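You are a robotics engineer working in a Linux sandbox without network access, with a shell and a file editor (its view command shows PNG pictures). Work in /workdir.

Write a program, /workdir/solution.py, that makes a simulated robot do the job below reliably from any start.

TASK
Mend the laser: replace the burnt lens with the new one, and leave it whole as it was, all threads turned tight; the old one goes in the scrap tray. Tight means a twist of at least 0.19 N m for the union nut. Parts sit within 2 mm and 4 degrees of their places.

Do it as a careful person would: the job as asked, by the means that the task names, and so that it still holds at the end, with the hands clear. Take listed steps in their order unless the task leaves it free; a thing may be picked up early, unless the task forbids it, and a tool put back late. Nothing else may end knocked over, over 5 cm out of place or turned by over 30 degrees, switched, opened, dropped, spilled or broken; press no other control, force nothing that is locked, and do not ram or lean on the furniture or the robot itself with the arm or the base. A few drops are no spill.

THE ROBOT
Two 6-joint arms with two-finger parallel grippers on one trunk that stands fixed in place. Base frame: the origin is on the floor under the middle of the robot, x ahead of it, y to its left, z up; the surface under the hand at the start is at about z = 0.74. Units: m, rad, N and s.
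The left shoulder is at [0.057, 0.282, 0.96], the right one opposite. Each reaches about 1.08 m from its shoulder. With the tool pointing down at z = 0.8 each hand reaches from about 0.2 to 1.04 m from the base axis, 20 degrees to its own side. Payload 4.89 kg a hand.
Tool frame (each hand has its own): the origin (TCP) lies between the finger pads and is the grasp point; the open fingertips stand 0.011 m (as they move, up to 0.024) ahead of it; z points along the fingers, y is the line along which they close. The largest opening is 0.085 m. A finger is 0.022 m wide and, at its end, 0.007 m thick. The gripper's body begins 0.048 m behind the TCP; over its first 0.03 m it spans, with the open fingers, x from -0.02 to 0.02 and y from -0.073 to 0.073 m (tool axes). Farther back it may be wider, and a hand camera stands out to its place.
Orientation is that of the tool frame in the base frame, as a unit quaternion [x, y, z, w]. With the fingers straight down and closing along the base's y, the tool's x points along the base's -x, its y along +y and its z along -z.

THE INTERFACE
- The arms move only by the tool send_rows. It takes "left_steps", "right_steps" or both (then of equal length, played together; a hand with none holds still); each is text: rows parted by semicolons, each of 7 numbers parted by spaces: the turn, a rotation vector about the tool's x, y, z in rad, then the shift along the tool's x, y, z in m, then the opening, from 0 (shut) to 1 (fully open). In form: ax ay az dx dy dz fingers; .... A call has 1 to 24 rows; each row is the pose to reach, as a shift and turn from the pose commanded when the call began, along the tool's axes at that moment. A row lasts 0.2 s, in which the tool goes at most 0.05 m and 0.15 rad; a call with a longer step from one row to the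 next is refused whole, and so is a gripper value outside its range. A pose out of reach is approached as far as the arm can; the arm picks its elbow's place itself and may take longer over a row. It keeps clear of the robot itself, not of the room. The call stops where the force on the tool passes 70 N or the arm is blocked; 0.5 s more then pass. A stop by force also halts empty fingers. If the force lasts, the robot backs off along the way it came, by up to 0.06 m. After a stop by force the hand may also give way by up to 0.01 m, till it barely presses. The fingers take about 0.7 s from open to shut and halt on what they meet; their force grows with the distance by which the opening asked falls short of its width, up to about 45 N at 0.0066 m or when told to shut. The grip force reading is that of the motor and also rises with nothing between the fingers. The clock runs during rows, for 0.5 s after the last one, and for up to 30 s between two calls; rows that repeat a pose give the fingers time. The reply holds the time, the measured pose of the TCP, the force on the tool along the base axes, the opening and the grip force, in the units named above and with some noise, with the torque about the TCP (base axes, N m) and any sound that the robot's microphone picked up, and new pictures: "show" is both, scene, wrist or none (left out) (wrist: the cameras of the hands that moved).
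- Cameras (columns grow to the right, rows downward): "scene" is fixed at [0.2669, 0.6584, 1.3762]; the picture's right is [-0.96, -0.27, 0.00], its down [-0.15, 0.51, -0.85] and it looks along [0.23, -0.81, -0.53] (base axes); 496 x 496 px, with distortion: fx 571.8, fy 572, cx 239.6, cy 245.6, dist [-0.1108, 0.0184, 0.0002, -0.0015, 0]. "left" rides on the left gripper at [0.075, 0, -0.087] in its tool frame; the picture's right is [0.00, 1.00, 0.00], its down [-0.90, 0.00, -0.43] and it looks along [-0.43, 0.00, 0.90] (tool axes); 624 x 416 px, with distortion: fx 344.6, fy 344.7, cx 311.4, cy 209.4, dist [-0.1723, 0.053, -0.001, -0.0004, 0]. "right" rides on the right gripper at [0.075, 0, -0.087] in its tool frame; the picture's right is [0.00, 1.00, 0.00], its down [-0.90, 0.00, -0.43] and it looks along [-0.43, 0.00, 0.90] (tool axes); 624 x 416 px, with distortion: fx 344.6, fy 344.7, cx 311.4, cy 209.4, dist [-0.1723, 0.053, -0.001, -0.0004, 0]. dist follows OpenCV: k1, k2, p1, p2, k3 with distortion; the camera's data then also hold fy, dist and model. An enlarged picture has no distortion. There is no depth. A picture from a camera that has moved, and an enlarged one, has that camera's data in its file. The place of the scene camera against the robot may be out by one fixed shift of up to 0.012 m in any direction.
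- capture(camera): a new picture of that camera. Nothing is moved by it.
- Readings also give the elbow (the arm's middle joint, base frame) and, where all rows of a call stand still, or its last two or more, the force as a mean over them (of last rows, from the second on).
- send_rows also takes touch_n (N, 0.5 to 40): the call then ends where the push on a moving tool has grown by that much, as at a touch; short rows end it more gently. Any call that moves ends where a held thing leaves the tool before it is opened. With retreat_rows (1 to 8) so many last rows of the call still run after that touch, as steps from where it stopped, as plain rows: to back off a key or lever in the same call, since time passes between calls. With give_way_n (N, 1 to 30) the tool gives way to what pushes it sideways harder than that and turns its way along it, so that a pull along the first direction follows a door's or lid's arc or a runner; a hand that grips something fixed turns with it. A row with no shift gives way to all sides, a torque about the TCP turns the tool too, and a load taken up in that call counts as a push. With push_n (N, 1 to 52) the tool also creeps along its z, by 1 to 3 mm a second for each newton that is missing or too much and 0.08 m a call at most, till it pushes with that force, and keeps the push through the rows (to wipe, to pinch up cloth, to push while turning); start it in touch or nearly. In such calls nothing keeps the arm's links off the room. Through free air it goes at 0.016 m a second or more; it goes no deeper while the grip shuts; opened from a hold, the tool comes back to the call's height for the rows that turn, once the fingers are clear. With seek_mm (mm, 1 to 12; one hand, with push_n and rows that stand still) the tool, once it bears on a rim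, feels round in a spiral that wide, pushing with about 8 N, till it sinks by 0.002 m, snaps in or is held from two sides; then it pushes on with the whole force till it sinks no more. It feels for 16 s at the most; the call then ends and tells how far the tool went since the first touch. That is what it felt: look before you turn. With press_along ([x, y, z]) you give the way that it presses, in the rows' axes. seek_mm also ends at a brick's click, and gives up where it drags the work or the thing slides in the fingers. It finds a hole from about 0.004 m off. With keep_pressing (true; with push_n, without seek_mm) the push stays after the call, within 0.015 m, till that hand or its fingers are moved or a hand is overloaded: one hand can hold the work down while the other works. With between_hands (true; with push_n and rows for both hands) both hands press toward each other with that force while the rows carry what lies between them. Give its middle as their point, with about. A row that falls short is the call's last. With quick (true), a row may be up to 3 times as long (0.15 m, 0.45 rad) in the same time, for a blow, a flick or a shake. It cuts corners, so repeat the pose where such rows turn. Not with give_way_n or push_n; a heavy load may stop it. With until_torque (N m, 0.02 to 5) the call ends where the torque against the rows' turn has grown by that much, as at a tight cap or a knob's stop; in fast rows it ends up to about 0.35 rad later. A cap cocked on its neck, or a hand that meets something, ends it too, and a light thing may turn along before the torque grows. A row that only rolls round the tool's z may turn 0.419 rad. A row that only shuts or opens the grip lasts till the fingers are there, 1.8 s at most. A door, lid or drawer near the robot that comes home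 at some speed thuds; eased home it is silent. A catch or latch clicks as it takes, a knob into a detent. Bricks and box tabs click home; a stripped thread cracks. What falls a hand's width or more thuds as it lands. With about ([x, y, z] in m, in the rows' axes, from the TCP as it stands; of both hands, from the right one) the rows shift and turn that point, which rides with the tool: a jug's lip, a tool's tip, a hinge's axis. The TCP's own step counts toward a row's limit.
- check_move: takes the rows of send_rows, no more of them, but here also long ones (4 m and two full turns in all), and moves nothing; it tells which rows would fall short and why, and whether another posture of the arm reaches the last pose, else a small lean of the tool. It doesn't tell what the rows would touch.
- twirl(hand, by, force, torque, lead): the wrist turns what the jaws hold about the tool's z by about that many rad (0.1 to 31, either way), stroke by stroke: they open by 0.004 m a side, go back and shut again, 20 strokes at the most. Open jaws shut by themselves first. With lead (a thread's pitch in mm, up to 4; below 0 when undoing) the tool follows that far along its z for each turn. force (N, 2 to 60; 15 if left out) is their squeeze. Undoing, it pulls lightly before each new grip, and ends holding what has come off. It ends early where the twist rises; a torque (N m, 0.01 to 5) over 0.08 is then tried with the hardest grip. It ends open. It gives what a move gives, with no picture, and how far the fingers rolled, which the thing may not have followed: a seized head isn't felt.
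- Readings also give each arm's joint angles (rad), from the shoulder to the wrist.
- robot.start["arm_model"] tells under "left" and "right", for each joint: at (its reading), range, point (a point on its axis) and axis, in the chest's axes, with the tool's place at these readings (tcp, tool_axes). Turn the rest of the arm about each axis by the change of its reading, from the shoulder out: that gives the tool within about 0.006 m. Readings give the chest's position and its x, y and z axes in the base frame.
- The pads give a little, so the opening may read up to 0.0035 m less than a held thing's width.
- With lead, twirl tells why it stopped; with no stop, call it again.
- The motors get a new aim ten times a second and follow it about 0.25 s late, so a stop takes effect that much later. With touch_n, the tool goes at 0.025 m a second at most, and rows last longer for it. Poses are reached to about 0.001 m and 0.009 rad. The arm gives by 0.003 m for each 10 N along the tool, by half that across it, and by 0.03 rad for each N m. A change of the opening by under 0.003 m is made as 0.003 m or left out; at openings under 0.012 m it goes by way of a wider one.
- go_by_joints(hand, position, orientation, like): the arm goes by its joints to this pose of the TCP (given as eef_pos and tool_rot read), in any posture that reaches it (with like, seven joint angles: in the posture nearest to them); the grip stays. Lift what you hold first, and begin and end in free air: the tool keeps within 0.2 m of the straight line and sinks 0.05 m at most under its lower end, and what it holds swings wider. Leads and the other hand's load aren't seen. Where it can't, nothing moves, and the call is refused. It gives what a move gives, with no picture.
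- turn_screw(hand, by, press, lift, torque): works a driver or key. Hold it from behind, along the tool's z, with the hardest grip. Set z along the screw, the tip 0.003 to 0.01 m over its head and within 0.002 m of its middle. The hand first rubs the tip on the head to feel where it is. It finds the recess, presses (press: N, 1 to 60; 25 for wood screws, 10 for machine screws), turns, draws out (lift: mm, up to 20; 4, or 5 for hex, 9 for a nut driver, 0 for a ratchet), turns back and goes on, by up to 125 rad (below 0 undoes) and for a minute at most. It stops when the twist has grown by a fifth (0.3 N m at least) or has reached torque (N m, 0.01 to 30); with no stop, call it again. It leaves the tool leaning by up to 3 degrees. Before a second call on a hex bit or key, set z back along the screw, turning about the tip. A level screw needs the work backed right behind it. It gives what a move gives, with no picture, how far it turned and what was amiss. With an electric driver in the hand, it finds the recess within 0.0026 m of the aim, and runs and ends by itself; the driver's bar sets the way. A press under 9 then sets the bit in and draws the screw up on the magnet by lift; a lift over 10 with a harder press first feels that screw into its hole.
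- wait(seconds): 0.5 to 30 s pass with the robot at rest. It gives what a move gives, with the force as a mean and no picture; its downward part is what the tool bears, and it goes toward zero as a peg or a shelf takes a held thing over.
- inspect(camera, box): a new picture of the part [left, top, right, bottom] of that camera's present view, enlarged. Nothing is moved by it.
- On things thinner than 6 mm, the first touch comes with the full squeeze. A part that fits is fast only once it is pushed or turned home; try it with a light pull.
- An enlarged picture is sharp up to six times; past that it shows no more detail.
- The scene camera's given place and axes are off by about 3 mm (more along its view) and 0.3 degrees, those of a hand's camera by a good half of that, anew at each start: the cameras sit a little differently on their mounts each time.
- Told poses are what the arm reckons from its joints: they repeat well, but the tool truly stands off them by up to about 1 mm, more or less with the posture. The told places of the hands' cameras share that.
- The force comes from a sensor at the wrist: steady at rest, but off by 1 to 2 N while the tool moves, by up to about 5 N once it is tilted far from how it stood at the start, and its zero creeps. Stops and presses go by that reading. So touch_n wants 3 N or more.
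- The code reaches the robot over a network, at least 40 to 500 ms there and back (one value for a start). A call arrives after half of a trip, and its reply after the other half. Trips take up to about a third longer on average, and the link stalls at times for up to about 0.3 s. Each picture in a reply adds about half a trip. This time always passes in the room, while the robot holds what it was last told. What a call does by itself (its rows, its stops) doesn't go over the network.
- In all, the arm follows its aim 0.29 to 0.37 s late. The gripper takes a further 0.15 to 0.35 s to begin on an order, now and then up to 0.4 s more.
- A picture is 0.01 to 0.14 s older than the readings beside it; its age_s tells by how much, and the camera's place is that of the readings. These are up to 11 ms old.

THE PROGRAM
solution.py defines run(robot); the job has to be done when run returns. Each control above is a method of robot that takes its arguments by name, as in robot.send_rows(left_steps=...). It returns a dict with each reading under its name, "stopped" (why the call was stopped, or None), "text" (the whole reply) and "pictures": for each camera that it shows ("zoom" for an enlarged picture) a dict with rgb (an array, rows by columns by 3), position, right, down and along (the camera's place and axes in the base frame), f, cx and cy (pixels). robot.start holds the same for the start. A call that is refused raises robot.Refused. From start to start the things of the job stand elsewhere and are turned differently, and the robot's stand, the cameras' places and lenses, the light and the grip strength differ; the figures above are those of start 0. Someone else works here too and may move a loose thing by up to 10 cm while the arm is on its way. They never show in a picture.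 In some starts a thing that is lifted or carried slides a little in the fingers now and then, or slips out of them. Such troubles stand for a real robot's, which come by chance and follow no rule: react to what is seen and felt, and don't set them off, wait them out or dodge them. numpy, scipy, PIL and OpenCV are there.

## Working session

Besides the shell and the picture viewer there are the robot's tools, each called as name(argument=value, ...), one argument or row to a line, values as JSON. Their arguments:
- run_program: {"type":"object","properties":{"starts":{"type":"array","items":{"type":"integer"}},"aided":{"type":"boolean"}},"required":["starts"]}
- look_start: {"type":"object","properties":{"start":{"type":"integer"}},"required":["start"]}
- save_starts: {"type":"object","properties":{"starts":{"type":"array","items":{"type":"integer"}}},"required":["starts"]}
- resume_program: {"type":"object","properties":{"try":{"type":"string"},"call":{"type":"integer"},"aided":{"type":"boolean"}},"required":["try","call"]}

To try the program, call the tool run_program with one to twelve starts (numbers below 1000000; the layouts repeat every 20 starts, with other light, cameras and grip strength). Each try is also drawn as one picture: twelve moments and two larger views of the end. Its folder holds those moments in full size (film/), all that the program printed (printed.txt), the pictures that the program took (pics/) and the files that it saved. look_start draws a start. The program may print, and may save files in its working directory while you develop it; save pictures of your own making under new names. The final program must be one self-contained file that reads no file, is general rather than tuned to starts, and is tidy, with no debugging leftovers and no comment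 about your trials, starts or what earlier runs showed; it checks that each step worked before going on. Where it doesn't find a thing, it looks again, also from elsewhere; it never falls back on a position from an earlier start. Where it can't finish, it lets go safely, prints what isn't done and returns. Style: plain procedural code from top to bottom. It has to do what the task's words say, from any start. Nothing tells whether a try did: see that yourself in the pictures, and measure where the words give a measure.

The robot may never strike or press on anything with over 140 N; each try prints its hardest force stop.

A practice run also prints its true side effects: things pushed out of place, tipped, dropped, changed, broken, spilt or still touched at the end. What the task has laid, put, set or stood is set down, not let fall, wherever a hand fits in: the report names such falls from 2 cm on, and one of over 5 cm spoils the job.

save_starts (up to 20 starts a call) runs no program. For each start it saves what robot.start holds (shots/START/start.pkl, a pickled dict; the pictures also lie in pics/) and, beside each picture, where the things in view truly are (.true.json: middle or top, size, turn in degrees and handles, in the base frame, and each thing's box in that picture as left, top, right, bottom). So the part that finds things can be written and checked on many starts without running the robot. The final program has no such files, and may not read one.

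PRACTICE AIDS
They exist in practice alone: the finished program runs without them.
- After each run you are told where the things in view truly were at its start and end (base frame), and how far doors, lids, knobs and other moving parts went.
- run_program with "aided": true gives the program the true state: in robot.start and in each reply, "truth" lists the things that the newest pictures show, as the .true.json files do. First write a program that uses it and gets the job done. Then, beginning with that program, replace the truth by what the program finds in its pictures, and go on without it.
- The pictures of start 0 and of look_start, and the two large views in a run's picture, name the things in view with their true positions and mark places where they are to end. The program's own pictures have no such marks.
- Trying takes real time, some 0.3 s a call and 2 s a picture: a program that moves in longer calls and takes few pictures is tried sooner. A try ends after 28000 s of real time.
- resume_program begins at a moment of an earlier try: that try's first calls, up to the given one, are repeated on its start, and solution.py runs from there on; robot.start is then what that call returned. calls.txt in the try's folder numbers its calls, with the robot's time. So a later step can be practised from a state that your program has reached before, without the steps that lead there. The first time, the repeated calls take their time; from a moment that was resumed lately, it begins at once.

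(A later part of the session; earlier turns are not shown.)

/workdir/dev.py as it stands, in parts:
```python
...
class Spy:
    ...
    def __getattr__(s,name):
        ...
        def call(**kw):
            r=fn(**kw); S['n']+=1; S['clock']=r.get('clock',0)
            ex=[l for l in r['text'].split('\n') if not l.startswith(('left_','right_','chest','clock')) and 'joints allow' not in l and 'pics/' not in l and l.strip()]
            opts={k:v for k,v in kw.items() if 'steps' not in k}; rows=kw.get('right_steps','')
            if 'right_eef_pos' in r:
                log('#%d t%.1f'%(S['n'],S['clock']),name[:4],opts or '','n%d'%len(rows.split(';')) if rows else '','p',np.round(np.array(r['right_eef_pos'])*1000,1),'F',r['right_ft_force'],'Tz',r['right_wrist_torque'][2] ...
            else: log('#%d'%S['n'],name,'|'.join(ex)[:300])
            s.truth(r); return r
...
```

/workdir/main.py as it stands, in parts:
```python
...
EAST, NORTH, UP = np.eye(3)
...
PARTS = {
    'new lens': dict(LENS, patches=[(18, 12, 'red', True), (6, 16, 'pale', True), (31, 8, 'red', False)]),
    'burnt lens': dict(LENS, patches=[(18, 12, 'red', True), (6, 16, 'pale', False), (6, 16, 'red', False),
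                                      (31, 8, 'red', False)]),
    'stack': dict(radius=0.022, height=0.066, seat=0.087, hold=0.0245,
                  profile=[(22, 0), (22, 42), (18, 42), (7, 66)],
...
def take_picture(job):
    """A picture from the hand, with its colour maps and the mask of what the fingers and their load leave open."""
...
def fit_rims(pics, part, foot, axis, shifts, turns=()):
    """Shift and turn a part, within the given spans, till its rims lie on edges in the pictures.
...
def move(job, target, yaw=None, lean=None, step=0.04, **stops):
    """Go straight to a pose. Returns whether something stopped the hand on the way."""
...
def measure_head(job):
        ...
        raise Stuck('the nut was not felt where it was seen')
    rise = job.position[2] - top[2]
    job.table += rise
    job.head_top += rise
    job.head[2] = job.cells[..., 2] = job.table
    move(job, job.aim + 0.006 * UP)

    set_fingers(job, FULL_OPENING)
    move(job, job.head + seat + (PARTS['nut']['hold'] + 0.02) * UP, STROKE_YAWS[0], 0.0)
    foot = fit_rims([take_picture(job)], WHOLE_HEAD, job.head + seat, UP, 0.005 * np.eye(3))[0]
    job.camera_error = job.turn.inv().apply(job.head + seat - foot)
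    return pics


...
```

run_program(
  starts=[0,7,14,6,17,18],
  aided=true,
)

```text
start 0: the program ran to its end; ended at 427 s after 208 calls; force stops 0; side effects: none; picture: runs/015_start0/film.png
truly, at the start (base frame, m): new lens middle [0.573, 0.05, 0.748], turned 166.0 degrees; outer cone middle [0.48, 0.065, 0.876], turned -90.0 degrees; union nut middle [0.48, 0.065, 0.839], turned -90.0 degrees; scrap tray top [0.536, -0.076, 0.744], turned 117.0 degrees; black sample mount middle [0.5, -0.2, 0.75], turned -90.0 degrees; scrap tray middle [0.536, -0.076, 0.752], turned -63.0 degrees; sample box left back ear middle [0.549, -0.289, 0.741], turned to 0.0 degrees (shut 90.0, open 0.0); green sample mount middle [0.39, -0.2, 0.75], turned -90.0 degrees; nozzle tip middle [0.405, 0.312, 0.756], turned 90.0 degrees; sample box left side middle [0.453, -0.289, 0.741], turned to 0.0 degrees (shut 90.0, open 0.0); nozzle tip middle [0.405, 0.362, 0.756], turned 90.0 degrees; nozzle tip middle [0.355, 0.312, 0.756], turned 90.0 degrees; sample box left lid wing middle [0.643, -0.298, 0.741], turned to 0.0 degrees (shut 90.0, open 0.0); nozzle tip middle [0.355, 0.362, 0.756], turned 90.0 degrees; blue tray middle [0.555, 0.408, 0.757], turned -90.0 degrees; head leaflet middle [0.73, 0.038, 0.873], turned -89.0 degrees
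truly, at the end (base frame, m): new lens middle [0.48, 0.065, 0.823], turned 132.0 degrees; outer cone middle [0.479, 0.065, 0.876], turned -91.0 degrees; union nut middle [0.48, 0.065, 0.839], turned 84.0 degrees; burnt lens middle [0.536, -0.086, 0.752], turned -99.0 degrees; scrap tray top [0.536, -0.076, 0.744], turned 117.0 degrees; scrap tray middle [0.536, -0.076, 0.752], turned -63.0 degrees; nozzle tip middle [0.405, 0.312, 0.756], turned 90.0 degrees; nozzle tip middle [0.355, 0.312, 0.756], turned 90.0 degrees; nozzle tip middle [0.305, 0.312, 0.756], turned 90.0 degrees; green sample mount middle [0.39, -0.2, 0.75], turned -90.0 degrees; nozzle tip middle [0.405, 0.362, 0.756], turned 90.0 degrees; blue tray middle [0.555, 0.408, 0.757], turned -90.0 degrees; nozzle tip middle [0.355, 0.362, 0.756], turned 90.0 degrees; head leaflet middle [0.73, 0.038, 0.873], turned -89.0 degrees; black sample mount middle [0.5, -0.2, 0.75], turned -90.0 degrees; nozzle tip middle [0.305, 0.362, 0.756], turned 90.0 degrees
truly, parts that move: sample box left back ear turns from 90 (shut) to 0 (open) degrees: 0 at the start, 0 to 0 on the way, 0 at the end; sample box left side turns from 90 (shut) to 0 (open) degrees: 0 at the start, 0 to 0 on the way, 0 at the end; sample box left lid wing turns from 90 (shut) to 0 (open) degrees: 0 at the start, 0 to 0 on the way, 0 at the end; sample box left front ear turns from 90 (shut) to 0 (open) degrees: 0 at the start, 0 to 0 on the way, 0 at the end; sample box back wall turns from 90 (shut) to 0 (open) degrees: -0 at the start, -0 to -0 on the way, -0 at the end; sample box lid turns from 90 (shut) to 0 (open) degrees: 0 at the start, 0 to 0 on the way, 0 at the end
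Done: the new lens is in, the nut is tight (0.63 N m) and the burnt lens is in the scrap tray.

start 7: the program ran to its end; ended at 395 s after 209 calls; force stops 0; side effects: none; picture: runs/015_start7/film.png
truly, at the start (base frame, m): new lens middle [0.809, -0.054, 0.748], turned 102.0 degrees; outer cone middle [0.78, 0.065, 0.876], turned -90.0 degrees; union nut middle [0.78, 0.065, 0.839], turned -90.0 degrees; scrap tray top [0.906, -0.086, 0.744], turned 91.0 degrees; nozzle tip middle [0.605, 0.312, 0.756], turned 90.0 degrees; nozzle tip middle [0.655, 0.312, 0.756], turned 90.0 degrees; nozzle tip middle [0.605, 0.362, 0.756], turned 90.0 degrees; nozzle tip middle [0.655, 0.362, 0.756], turned 90.0 degrees; nozzle tip middle [0.705, 0.312, 0.756], turned 90.0 degrees; sample box left front ear middle [0.656, -0.289, 0.741], turned to 0.0 degrees (shut 90.0, open 0.0); green sample mount middle [0.69, -0.2, 0.75], turned -90.0 degrees; nozzle tip middle [0.705, 0.362, 0.756], turned 90.0 degrees; sample box inner wall middle [0.612, -0.4, 0.741], turned to 0.0 degrees (shut 90.0, open 0.0); sample box wall top middle [0.634, -0.4, 0.741], turned to 0.0 degrees (shut 90.0, open 0.0); sample box front wall middle [0.657, -0.4, 0.741], turned to -0.0 degrees (shut 90.0, open 0.0)
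truly, at the end (base frame, m): outer cone middle [0.779, 0.065, 0.876], turned -150.0 degrees; union nut middle [0.78, 0.065, 0.839], turned 87.0 degrees; burnt lens middle [0.903, -0.083, 0.752], turned -124.0 degrees; scrap tray top [0.906, -0.086, 0.744], turned 91.0 degrees; nozzle tip middle [0.655, 0.312, 0.756], turned 90.0 degrees; nozzle tip middle [0.705, 0.312, 0.756], turned 90.0 degrees; nozzle tip middle [0.605, 0.312, 0.756], turned 90.0 degrees; green sample mount middle [0.69, -0.2, 0.75], turned -90.0 degrees; scrap tray middle [0.906, -0.086, 0.752], turned -89.0 degrees; black sample mount middle [0.8, -0.2, 0.75], turned -90.0 degrees; nozzle tip middle [0.655, 0.362, 0.756], turned 90.0 degrees; nozzle tip middle [0.705, 0.362, 0.756], turned 90.0 degrees; nozzle tip middle [0.605, 0.362, 0.756], turned 90.0 degrees
truly, parts that move: sample box left front ear turns from 90 (shut) to 0 (open) degrees: 0 at the start, 0 to 0 on the way, 0 at the end; sample box inner wall turns from 90 (shut) to 0 (open) degrees: 0 at the start, 0 to 0 on the way, 0 at the end; sample box wall top turns from 90 (shut) to 0 (open) degrees: 0 at the start, 0 to 0 on the way, 0 at the end; sample box front wall turns from 90 (shut) to 0 (open) degrees: -0 at the start, -0 to -0 on the way, -0 at the end; sample box left side turns from 90 (shut) to 0 (open) degrees: 0 at the start, 0 to 0 on the way, 0 at the end; sample box left back ear turns from 90 (shut) to 0 (open) degrees: 0 at the start, 0 to 0 on the way, 0 at the end; sample box left lid wing turns from 90 (shut) to 0 (open) degrees: 0 at the start, 0 to 0 on the way, 0 at the end; sample box back wall turns from 90 (shut) to 0 (open) degrees: -0 at the start, -0 to -0 on the way, -0 at the end
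Done: the new lens is in, the nut is tight (0.61 N m) and the burnt lens is in the scrap tray.

start 14: the program ran to its end; ended at 389 s after 209 calls; force stops 0; side effects: none; picture: runs/015_start14/film.png
truly, at the start (base frame, m): new lens middle [0.467, 0.149, 0.748], turned 4.0 degrees; outer cone middle [0.43, 0.015, 0.876], turned -90.0 degrees; union nut middle [0.43, 0.015, 0.839], turned -90.0 degrees; scrap tray top [0.507, -0.143, 0.744], turned 85.0 degrees; scrap tray middle [0.507, -0.143, 0.752], turned -95.0 degrees; black sample mount middle [0.45, -0.25, 0.75], turned -90.0 degrees; sample box left back ear middle [0.499, -0.339, 0.741], turned to 0.0 degrees (shut 90.0, open 0.0); sample box left lid wing middle [0.593, -0.348, 0.741], turned to 0.0 degrees (shut 90.0, open 0.0); sample box left side middle [0.403, -0.339, 0.741], turned to 0.0 degrees (shut 90.0, open 0.0); head leaflet middle [0.756, 0.024, 0.873], turned -93.0 degrees; green sample mount middle [0.34, -0.25, 0.75], turned -90.0 degrees; blue tray middle [0.505, 0.358, 0.757], turned -90.0 degrees; nozzle tip middle [0.355, 0.262, 0.756], turned 90.0 degrees; sample box lid middle [0.591, -0.45, 0.741], turned to 0.0 degrees (shut 90.0, open 0.0); nozzle tip middle [0.355, 0.312, 0.756], turned 90.0 degrees; sample box back wall middle [0.5, -0.45, 0.741], turned to -0.0 degrees (shut 90.0, open 0.0)
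truly, at the end (base frame, m): new lens middle [0.43, 0.015, 0.823], turned 5.0 degrees; outer cone middle [0.429, 0.014, 0.876], turned -82.0 degrees; union nut middle [0.43, 0.015, 0.839], turned 97.0 degrees; burnt lens middle [0.504, -0.148, 0.752], turned -124.0 degrees; scrap tray top [0.507, -0.143, 0.744], turned 85.0 degrees; scrap tray middle [0.507, -0.143, 0.752], turned -95.0 degrees; nozzle tip middle [0.305, 0.262, 0.756], turned 90.0 degrees; nozzle tip middle [0.355, 0.262, 0.756], turned 90.0 degrees; nozzle tip middle [0.255, 0.262, 0.756], turned 90.0 degrees; green sample mount middle [0.34, -0.25, 0.75], turned -90.0 degrees; black sample mount middle [0.45, -0.25, 0.75], turned -90.0 degrees; nozzle tip middle [0.305, 0.312, 0.756], turned 90.0 degrees; nozzle tip middle [0.355, 0.312, 0.756], turned 90.0 degrees; nozzle tip middle [0.255, 0.312, 0.756], turned 90.0 degrees; blue tray middle [0.505, 0.358, 0.757], turned -90.0 degrees
truly, parts that move: sample box left back ear turns from 90 (shut) to 0 (open) degrees: 0 at the start, 0 to 0 on the way, 0 at the end; sample box left lid wing turns from 90 (shut) to 0 (open) degrees: 0 at the start, 0 to 0 on the way, 0 at the end; sample box left side turns from 90 (shut) to 0 (open) degrees: 0 at the start, 0 to 0 on the way, 0 at the end; sample box lid turns from 90 (shut) to 0 (open) degrees: 0 at the start, 0 to 0 on the way, 0 at the end; sample box back wall turns from 90 (shut) to 0 (open) degrees: -0 at the start, -0 to -0 on the way, -0 at the end; sample box left front ear turns from 90 (shut) to 0 (open) degrees: 0 at the start, 0 to 0 on the way, 0 at the end
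Done: the new lens is in, the nut is tight (0.51 N m) and the burnt lens is in the scrap tray.

start 6: the program ran to its end; ended at 420 s after 232 calls; force stops 0; side effects: none; picture: runs/015_start6/film.png
truly, at the start (base frame, m): new lens middle [0.639, 0.133, 0.748], turned -102.0 degrees; outer cone middle [0.53, 0.065, 0.876], turned -90.0 degrees; union nut middle [0.53, 0.065, 0.839], turned -90.0 degrees; scrap tray top [0.51, -0.074, 0.744], turned 80.0 degrees; black sample mount middle [0.55, -0.2, 0.75], turned -90.0 degrees; green sample mount middle [0.44, -0.2, 0.75], turned -90.0 degrees; sample box left side middle [0.503, -0.289, 0.741], turned to 0.0 degrees (shut 90.0, open 0.0); scrap tray middle [0.51, -0.074, 0.752], turned -100.0 degrees; sample box left back ear middle [0.599, -0.289, 0.741], turned to 0.0 degrees (shut 90.0, open 0.0); sample box left front ear middle [0.406, -0.289, 0.741], turned to 0.0 degrees (shut 90.0, open 0.0); sample box left lid wing middle [0.693, -0.298, 0.741], turned to 0.0 degrees (shut 90.0, open 0.0); sample box middle [0.503, -0.4, 0.741], turned -90.0 degrees; sample box back wall middle [0.6, -0.4, 0.741], turned to -0.0 degrees (shut 90.0, open 0.0); sample box front wall middle [0.407, -0.4, 0.741], turned to -0.0 degrees (shut 90.0, open 0.0); blue tray middle [0.605, 0.408, 0.757], turned -90.0 degrees; sample box wall top middle [0.384, -0.4, 0.741], turned to 0.0 degrees (shut 90.0, open 0.0)
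truly, at the end (base frame, m): new lens middle [0.53, 0.065, 0.823], turned -51.0 degrees; outer cone middle [0.529, 0.065, 0.876], turned -90.0 degrees; union nut middle [0.53, 0.065, 0.839], turned 88.0 degrees; burnt lens middle [0.509, -0.074, 0.752], turned -65.0 degrees; scrap tray top [0.51, -0.074, 0.744], turned 80.0 degrees; scrap tray middle [0.51, -0.074, 0.752], turned -100.0 degrees; nozzle tip middle [0.405, 0.312, 0.756], turned 90.0 degrees; nozzle tip middle [0.455, 0.312, 0.756], turned 90.0 degrees; nozzle tip middle [0.355, 0.312, 0.756], turned 90.0 degrees; green sample mount middle [0.44, -0.2, 0.75], turned -90.0 degrees; black sample mount middle [0.55, -0.2, 0.75], turned -90.0 degrees; nozzle tip middle [0.405, 0.362, 0.756], turned 90.0 degrees; nozzle tip middle [0.455, 0.362, 0.756], turned 90.0 degrees; nozzle tip middle [0.355, 0.362, 0.756], turned 90.0 degrees; blue tray middle [0.605, 0.408, 0.757], turned -90.0 degrees
truly, parts that move: sample box left side turns from 90 (shut) to 0 (open) degrees: 0 at the start, 0 to 0 on the way, 0 at the end; sample box left back ear turns from 90 (shut) to 0 (open) degrees: 0 at the start, 0 to 0 on the way, 0 at the end; sample box left front ear turns from 90 (shut) to 0 (open) degrees: 0 at the start, 0 to 0 on the way, 0 at the end; sample box left lid wing turns from 90 (shut) to 0 (open) degrees: 0 at the start, 0 to 0 on the way, 0 at the end; sample box back wall turns from 90 (shut) to 0 (open) degrees: -0 at the start, -0 to -0 on the way, -0 at the end; sample box front wall turns from 90 (shut) to 0 (open) degrees: -0 at the start, -0 to -0 on the way, -0 at the end; sample box wall top turns from 90 (shut) to 0 (open) degrees: 0 at the start, 0 to 0 on the way, 0 at the end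; sample box inner wall turns from 90 (shut) to 0 (open) degrees: 0 at the start, 0 to 0 on the way, 0 at the end
Done: the new lens is in, the nut is tight (0.72 N m) and the burnt lens is in the scrap tray.

start 17: the program ran to its end; ended at 520 s after 251 calls; force stops 0; side effects: none; picture: runs/015_start17/film.png
truly, at the start (base frame, m): new lens middle [0.269, 0.061, 0.748], turned -67.0 degrees; outer cone middle [0.43, 0.015, 0.876], turned -90.0 degrees; union nut middle [0.43, 0.015, 0.839], turned -90.0 degrees; scrap tray top [0.461, -0.138, 0.744], turned 76.0 degrees; head leaflet middle [0.699, 0.013, 0.873], turned -89.0 degrees; scrap tray middle [0.461, -0.138, 0.752], turned -104.0 degrees; black sample mount middle [0.45, -0.25, 0.75], turned -90.0 degrees; sample box left back ear middle [0.499, -0.339, 0.741], turned to 0.0 degrees (shut 90.0, open 0.0); sample box left lid wing middle [0.593, -0.348, 0.741], turned to 0.0 degrees (shut 90.0, open 0.0); blue tray middle [0.505, 0.358, 0.757], turned -90.0 degrees; green sample mount middle [0.34, -0.25, 0.75], turned -90.0 degrees; sample box left side middle [0.403, -0.339, 0.741], turned to 0.0 degrees (shut 90.0, open 0.0)
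truly, at the end (base frame, m): outer cone middle [0.429, 0.015, 0.876], turned -99.0 degrees; union nut middle [0.43, 0.015, 0.839], turned 82.0 degrees; burnt lens middle [0.462, -0.145, 0.752], turned -73.0 degrees; scrap tray top [0.461, -0.138, 0.744], turned 76.0 degrees; scrap tray middle [0.461, -0.138, 0.752], turned -104.0 degrees; nozzle tip middle [0.305, 0.262, 0.756], turned 90.0 degrees; nozzle tip middle [0.355, 0.262, 0.756], turned 90.0 degrees; nozzle tip middle [0.255, 0.262, 0.756], turned 90.0 degrees; green sample mount middle [0.34, -0.25, 0.75], turned -90.0 degrees; blue tray middle [0.505, 0.358, 0.757], turned -90.0 degrees; black sample mount middle [0.45, -0.25, 0.75], turned -90.0 degrees; nozzle tip middle [0.305, 0.312, 0.756], turned 90.0 degrees; nozzle tip middle [0.355, 0.312, 0.756], turned 90.0 degrees; nozzle tip middle [0.255, 0.312, 0.756], turned 90.0 degrees; head leaflet middle [0.699, 0.013, 0.873], turned -89.0 degrees
truly, parts that move: sample box left back ear turns from 90 (shut) to 0 (open) degrees: 0 at the start, 0 to 0 on the way, 0 at the end; sample box left lid wing turns from 90 (shut) to 0 (open) degrees: 0 at the start, 0 to 0 on the way, 0 at the end; sample box left side turns from 90 (shut) to 0 (open) degrees: 0 at the start, 0 to 0 on the way, 0 at the end; sample box left front ear turns from 90 (shut) to 0 (open) degrees: 0 at the start, 0 to 0 on the way, 0 at the end; sample box front wall turns from 90 (shut) to 0 (open) degrees: -0 at the start, -0 to -0 on the way, -0 at the end; sample box back wall turns from 90 (shut) to 0 (open) degrees: -0 at the start, -0 to -0 on the way, -0 at the end; sample box lid turns from 90 (shut) to 0 (open) degrees: 0 at the start, 0 to 0 on the way, 0 at the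 end
Done: the new lens is in, the nut is tight (0.60 N m) and the burnt lens is in the scrap tray.

start 18: the program ran to its end; ended at 415 s after 209 calls; force stops 0; side effects: none; picture: runs/015_start18/film.png
truly, at the start (base frame, m): new lens middle [0.411, 0.024, 0.748], turned -101.0 degrees; outer cone middle [0.48, -0.085, 0.876], turned -90.0 degrees; union nut middle [0.48, -0.085, 0.839], turned -90.0 degrees; scrap tray top [0.602, -0.209, 0.744], turned 93.0 degrees; black sample mount middle [0.5, -0.35, 0.75], turned -90.0 degrees; green sample mount middle [0.39, -0.35, 0.75], turned -90.0 degrees; sample box left side middle [0.453, -0.439, 0.741], turned to 0.0 degrees (shut 90.0, open 0.0); scrap tray middle [0.602, -0.209, 0.752], turned -87.0 degrees; sample box left back ear middle [0.549, -0.439, 0.741], turned to 0.0 degrees (shut 90.0, open 0.0); sample box left front ear middle [0.356, -0.439, 0.741], turned to 0.0 degrees (shut 90.0, open 0.0); blue tray middle [0.555, 0.258, 0.757], turned -90.0 degrees; nozzle tip middle [0.405, 0.162, 0.756], turned 90.0 degrees; nozzle tip middle [0.405, 0.212, 0.756], turned 90.0 degrees; sample box left lid wing middle [0.643, -0.448, 0.741], turned to 0.0 degrees (shut 90.0, open 0.0); sample box middle [0.454, -0.55, 0.741], turned -90.0 degrees; nozzle tip middle [0.355, 0.162, 0.756], turned 90.0 degrees
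truly, at the end (base frame, m): new lens middle [0.479, -0.085, 0.823], turned -92.0 degrees; outer cone middle [0.479, -0.085, 0.876], turned -90.0 degrees; union nut middle [0.48, -0.085, 0.839], turned 82.0 degrees; burnt lens middle [0.602, -0.21, 0.752], turned -55.0 degrees; scrap tray top [0.603, -0.209, 0.744], turned 93.0 degrees; nozzle tip middle [0.405, 0.162, 0.756], turned 90.0 degrees; nozzle tip middle [0.355, 0.162, 0.756], turned 90.0 degrees; nozzle tip middle [0.305, 0.162, 0.756], turned 90.0 degrees; scrap tray middle [0.603, -0.209, 0.752], turned -87.0 degrees; green sample mount middle [0.39, -0.35, 0.75], turned -90.0 degrees; black sample mount middle [0.5, -0.35, 0.75], turned -90.0 degrees; nozzle tip middle [0.405, 0.212, 0.756], turned 90.0 degrees; nozzle tip middle [0.355, 0.212, 0.756], turned 90.0 degrees; nozzle tip middle [0.305, 0.212, 0.756], turned 90.0 degrees
truly, parts that move: sample box left side turns from 90 (shut) to 0 (open) degrees: 0 at the start, 0 to 0 on the way, 0 at the end; sample box left back ear turns from 90 (shut) to 0 (open) degrees: 0 at the start, 0 to 0 on the way, 0 at the end; sample box left front ear turns from 90 (shut) to 0 (open) degrees: 0 at the start, 0 to 0 on the way, 0 at the end; sample box left lid wing turns from 90 (shut) to 0 (open) degrees: 0 at the start, 0 to 0 on the way, 0 at the end; sample box lid turns from 90 (shut) to 0 (open) degrees: 0 at the start, 0 to 0 on the way, 0 at the end; sample box back wall turns from 90 (shut) to 0 (open) degrees: -0 at the start, -0 to -0 on the way, -0 at the end; sample box lid flap turns from 90 (shut) to 0 (open) degrees: 0 at the start, 0 to 0 on the way, 0 at the end
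Done: the new lens is in, the nut is tight (0.43 N m) and the burnt lens is in the scrap tray.
```

```bash
cd /workdir && python3 summ.py 015
```

```text
015_start0 dhead [ 0.1 -0.2] z 0.7398 cam 1.6 -0.7 -3.2 Fmax 11 qmin 0.07 tw ['0.630'] calls 184 loads -0.9/59.2/0.2 -0.3/25.3/0.1 -0.2/24.5/0.1 -0.2/25.1/0.1 -0./25.1/0.0 1.1/59.3/0.1
015_start6 dhead [-0.4  0.2] z 0.7400 cam 0.8 1.4 -2.9 Fmax 14 qmin 0.15 tw ['0.720'] calls 208 loads -0./59./0.0 -0.4/24.4/-0.2 -0.1/25.1/-0.0 -0.5/26./-0.2 -0.1/24.1/-0.2 -0.4/58.1/0.0
015_start7 dhead [-0.9  1. ] z 0.7398 cam 0.4 0.7 -1.1 Fmax 8 qmin 0.12 tw ['0.610'] calls 185 loads -0.3/60./-0.3 -0.9/24.9/0.1 -0.8/25.5/-0.1 -0.7/26./-0.1 -1.2/25.5/0.0 -0.5/59.1/-0.1
015_start14 dhead [-0.3  0.1] z 0.7402 cam -2. 1.7 1.1 Fmax 14 qmin 0.15 tw ['0.510'] calls 185 loads -0.1/59./-0.2 -0.9/25.2/-0.0 -0.6/25./0.2 -0.4/25.2/0.1 -0.8/25.3/0.1 -1.1/58.6/0.1
015_start17 dhead [ 0.6 -0.2] z 0.7395 cam 0.6 0.4 -2.5 Fmax 11 qmin 0.14 tw ['0.600'] calls 227 loads -1.2/58.7/-0.1 0.2/24.8/-0.0 -0.7/24.7/-0.1 -0.3/25.6/-0.2 -0.3/24.1/0.0 0.4/58.2/0.1
015_start18 dhead [0.2 0. ] z 0.7404 cam -1.2 0.5 1.3 Fmax 10 qmin 0.17 tw ['0.430'] calls 185 loads 0./59.4/-0.0 -1./24.8/0.2 0.1/25.6/-0.1 -0.7/25.6/0.1 -0.8/24.4/-0.0 -0.5/58.9/0.1
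```

```bash
cd /workdir && python3 - <<'EOF'
s=open('main.py').read()
old=s[s.index("    move(job, job.head + seat + (PARTS['nut']['hold'] + 0.02) * UP"):s.index("    job.camera_error = job.turn.inv()")]
s=s.replace(old,"""    move(job, job.head + seat + PARTS['nut']['hold'] * UP, step=0.005, touch_n=5)
    foot = fit_rims([take_picture(job)], PARTS['nut'], job.head + seat, UP, 0.005 * np.eye(3))[0]
""")
open('main.py','w').write(s)
s=open('dev.py').read()
s=s.replace("'w',r['right_width'],","'w',r['right_width'],'g',r['right_grasp_force'],")
open('dev.py','w').write(s)
EOF
cp main.py v/main_v1.py
```

```text
(no output)
```

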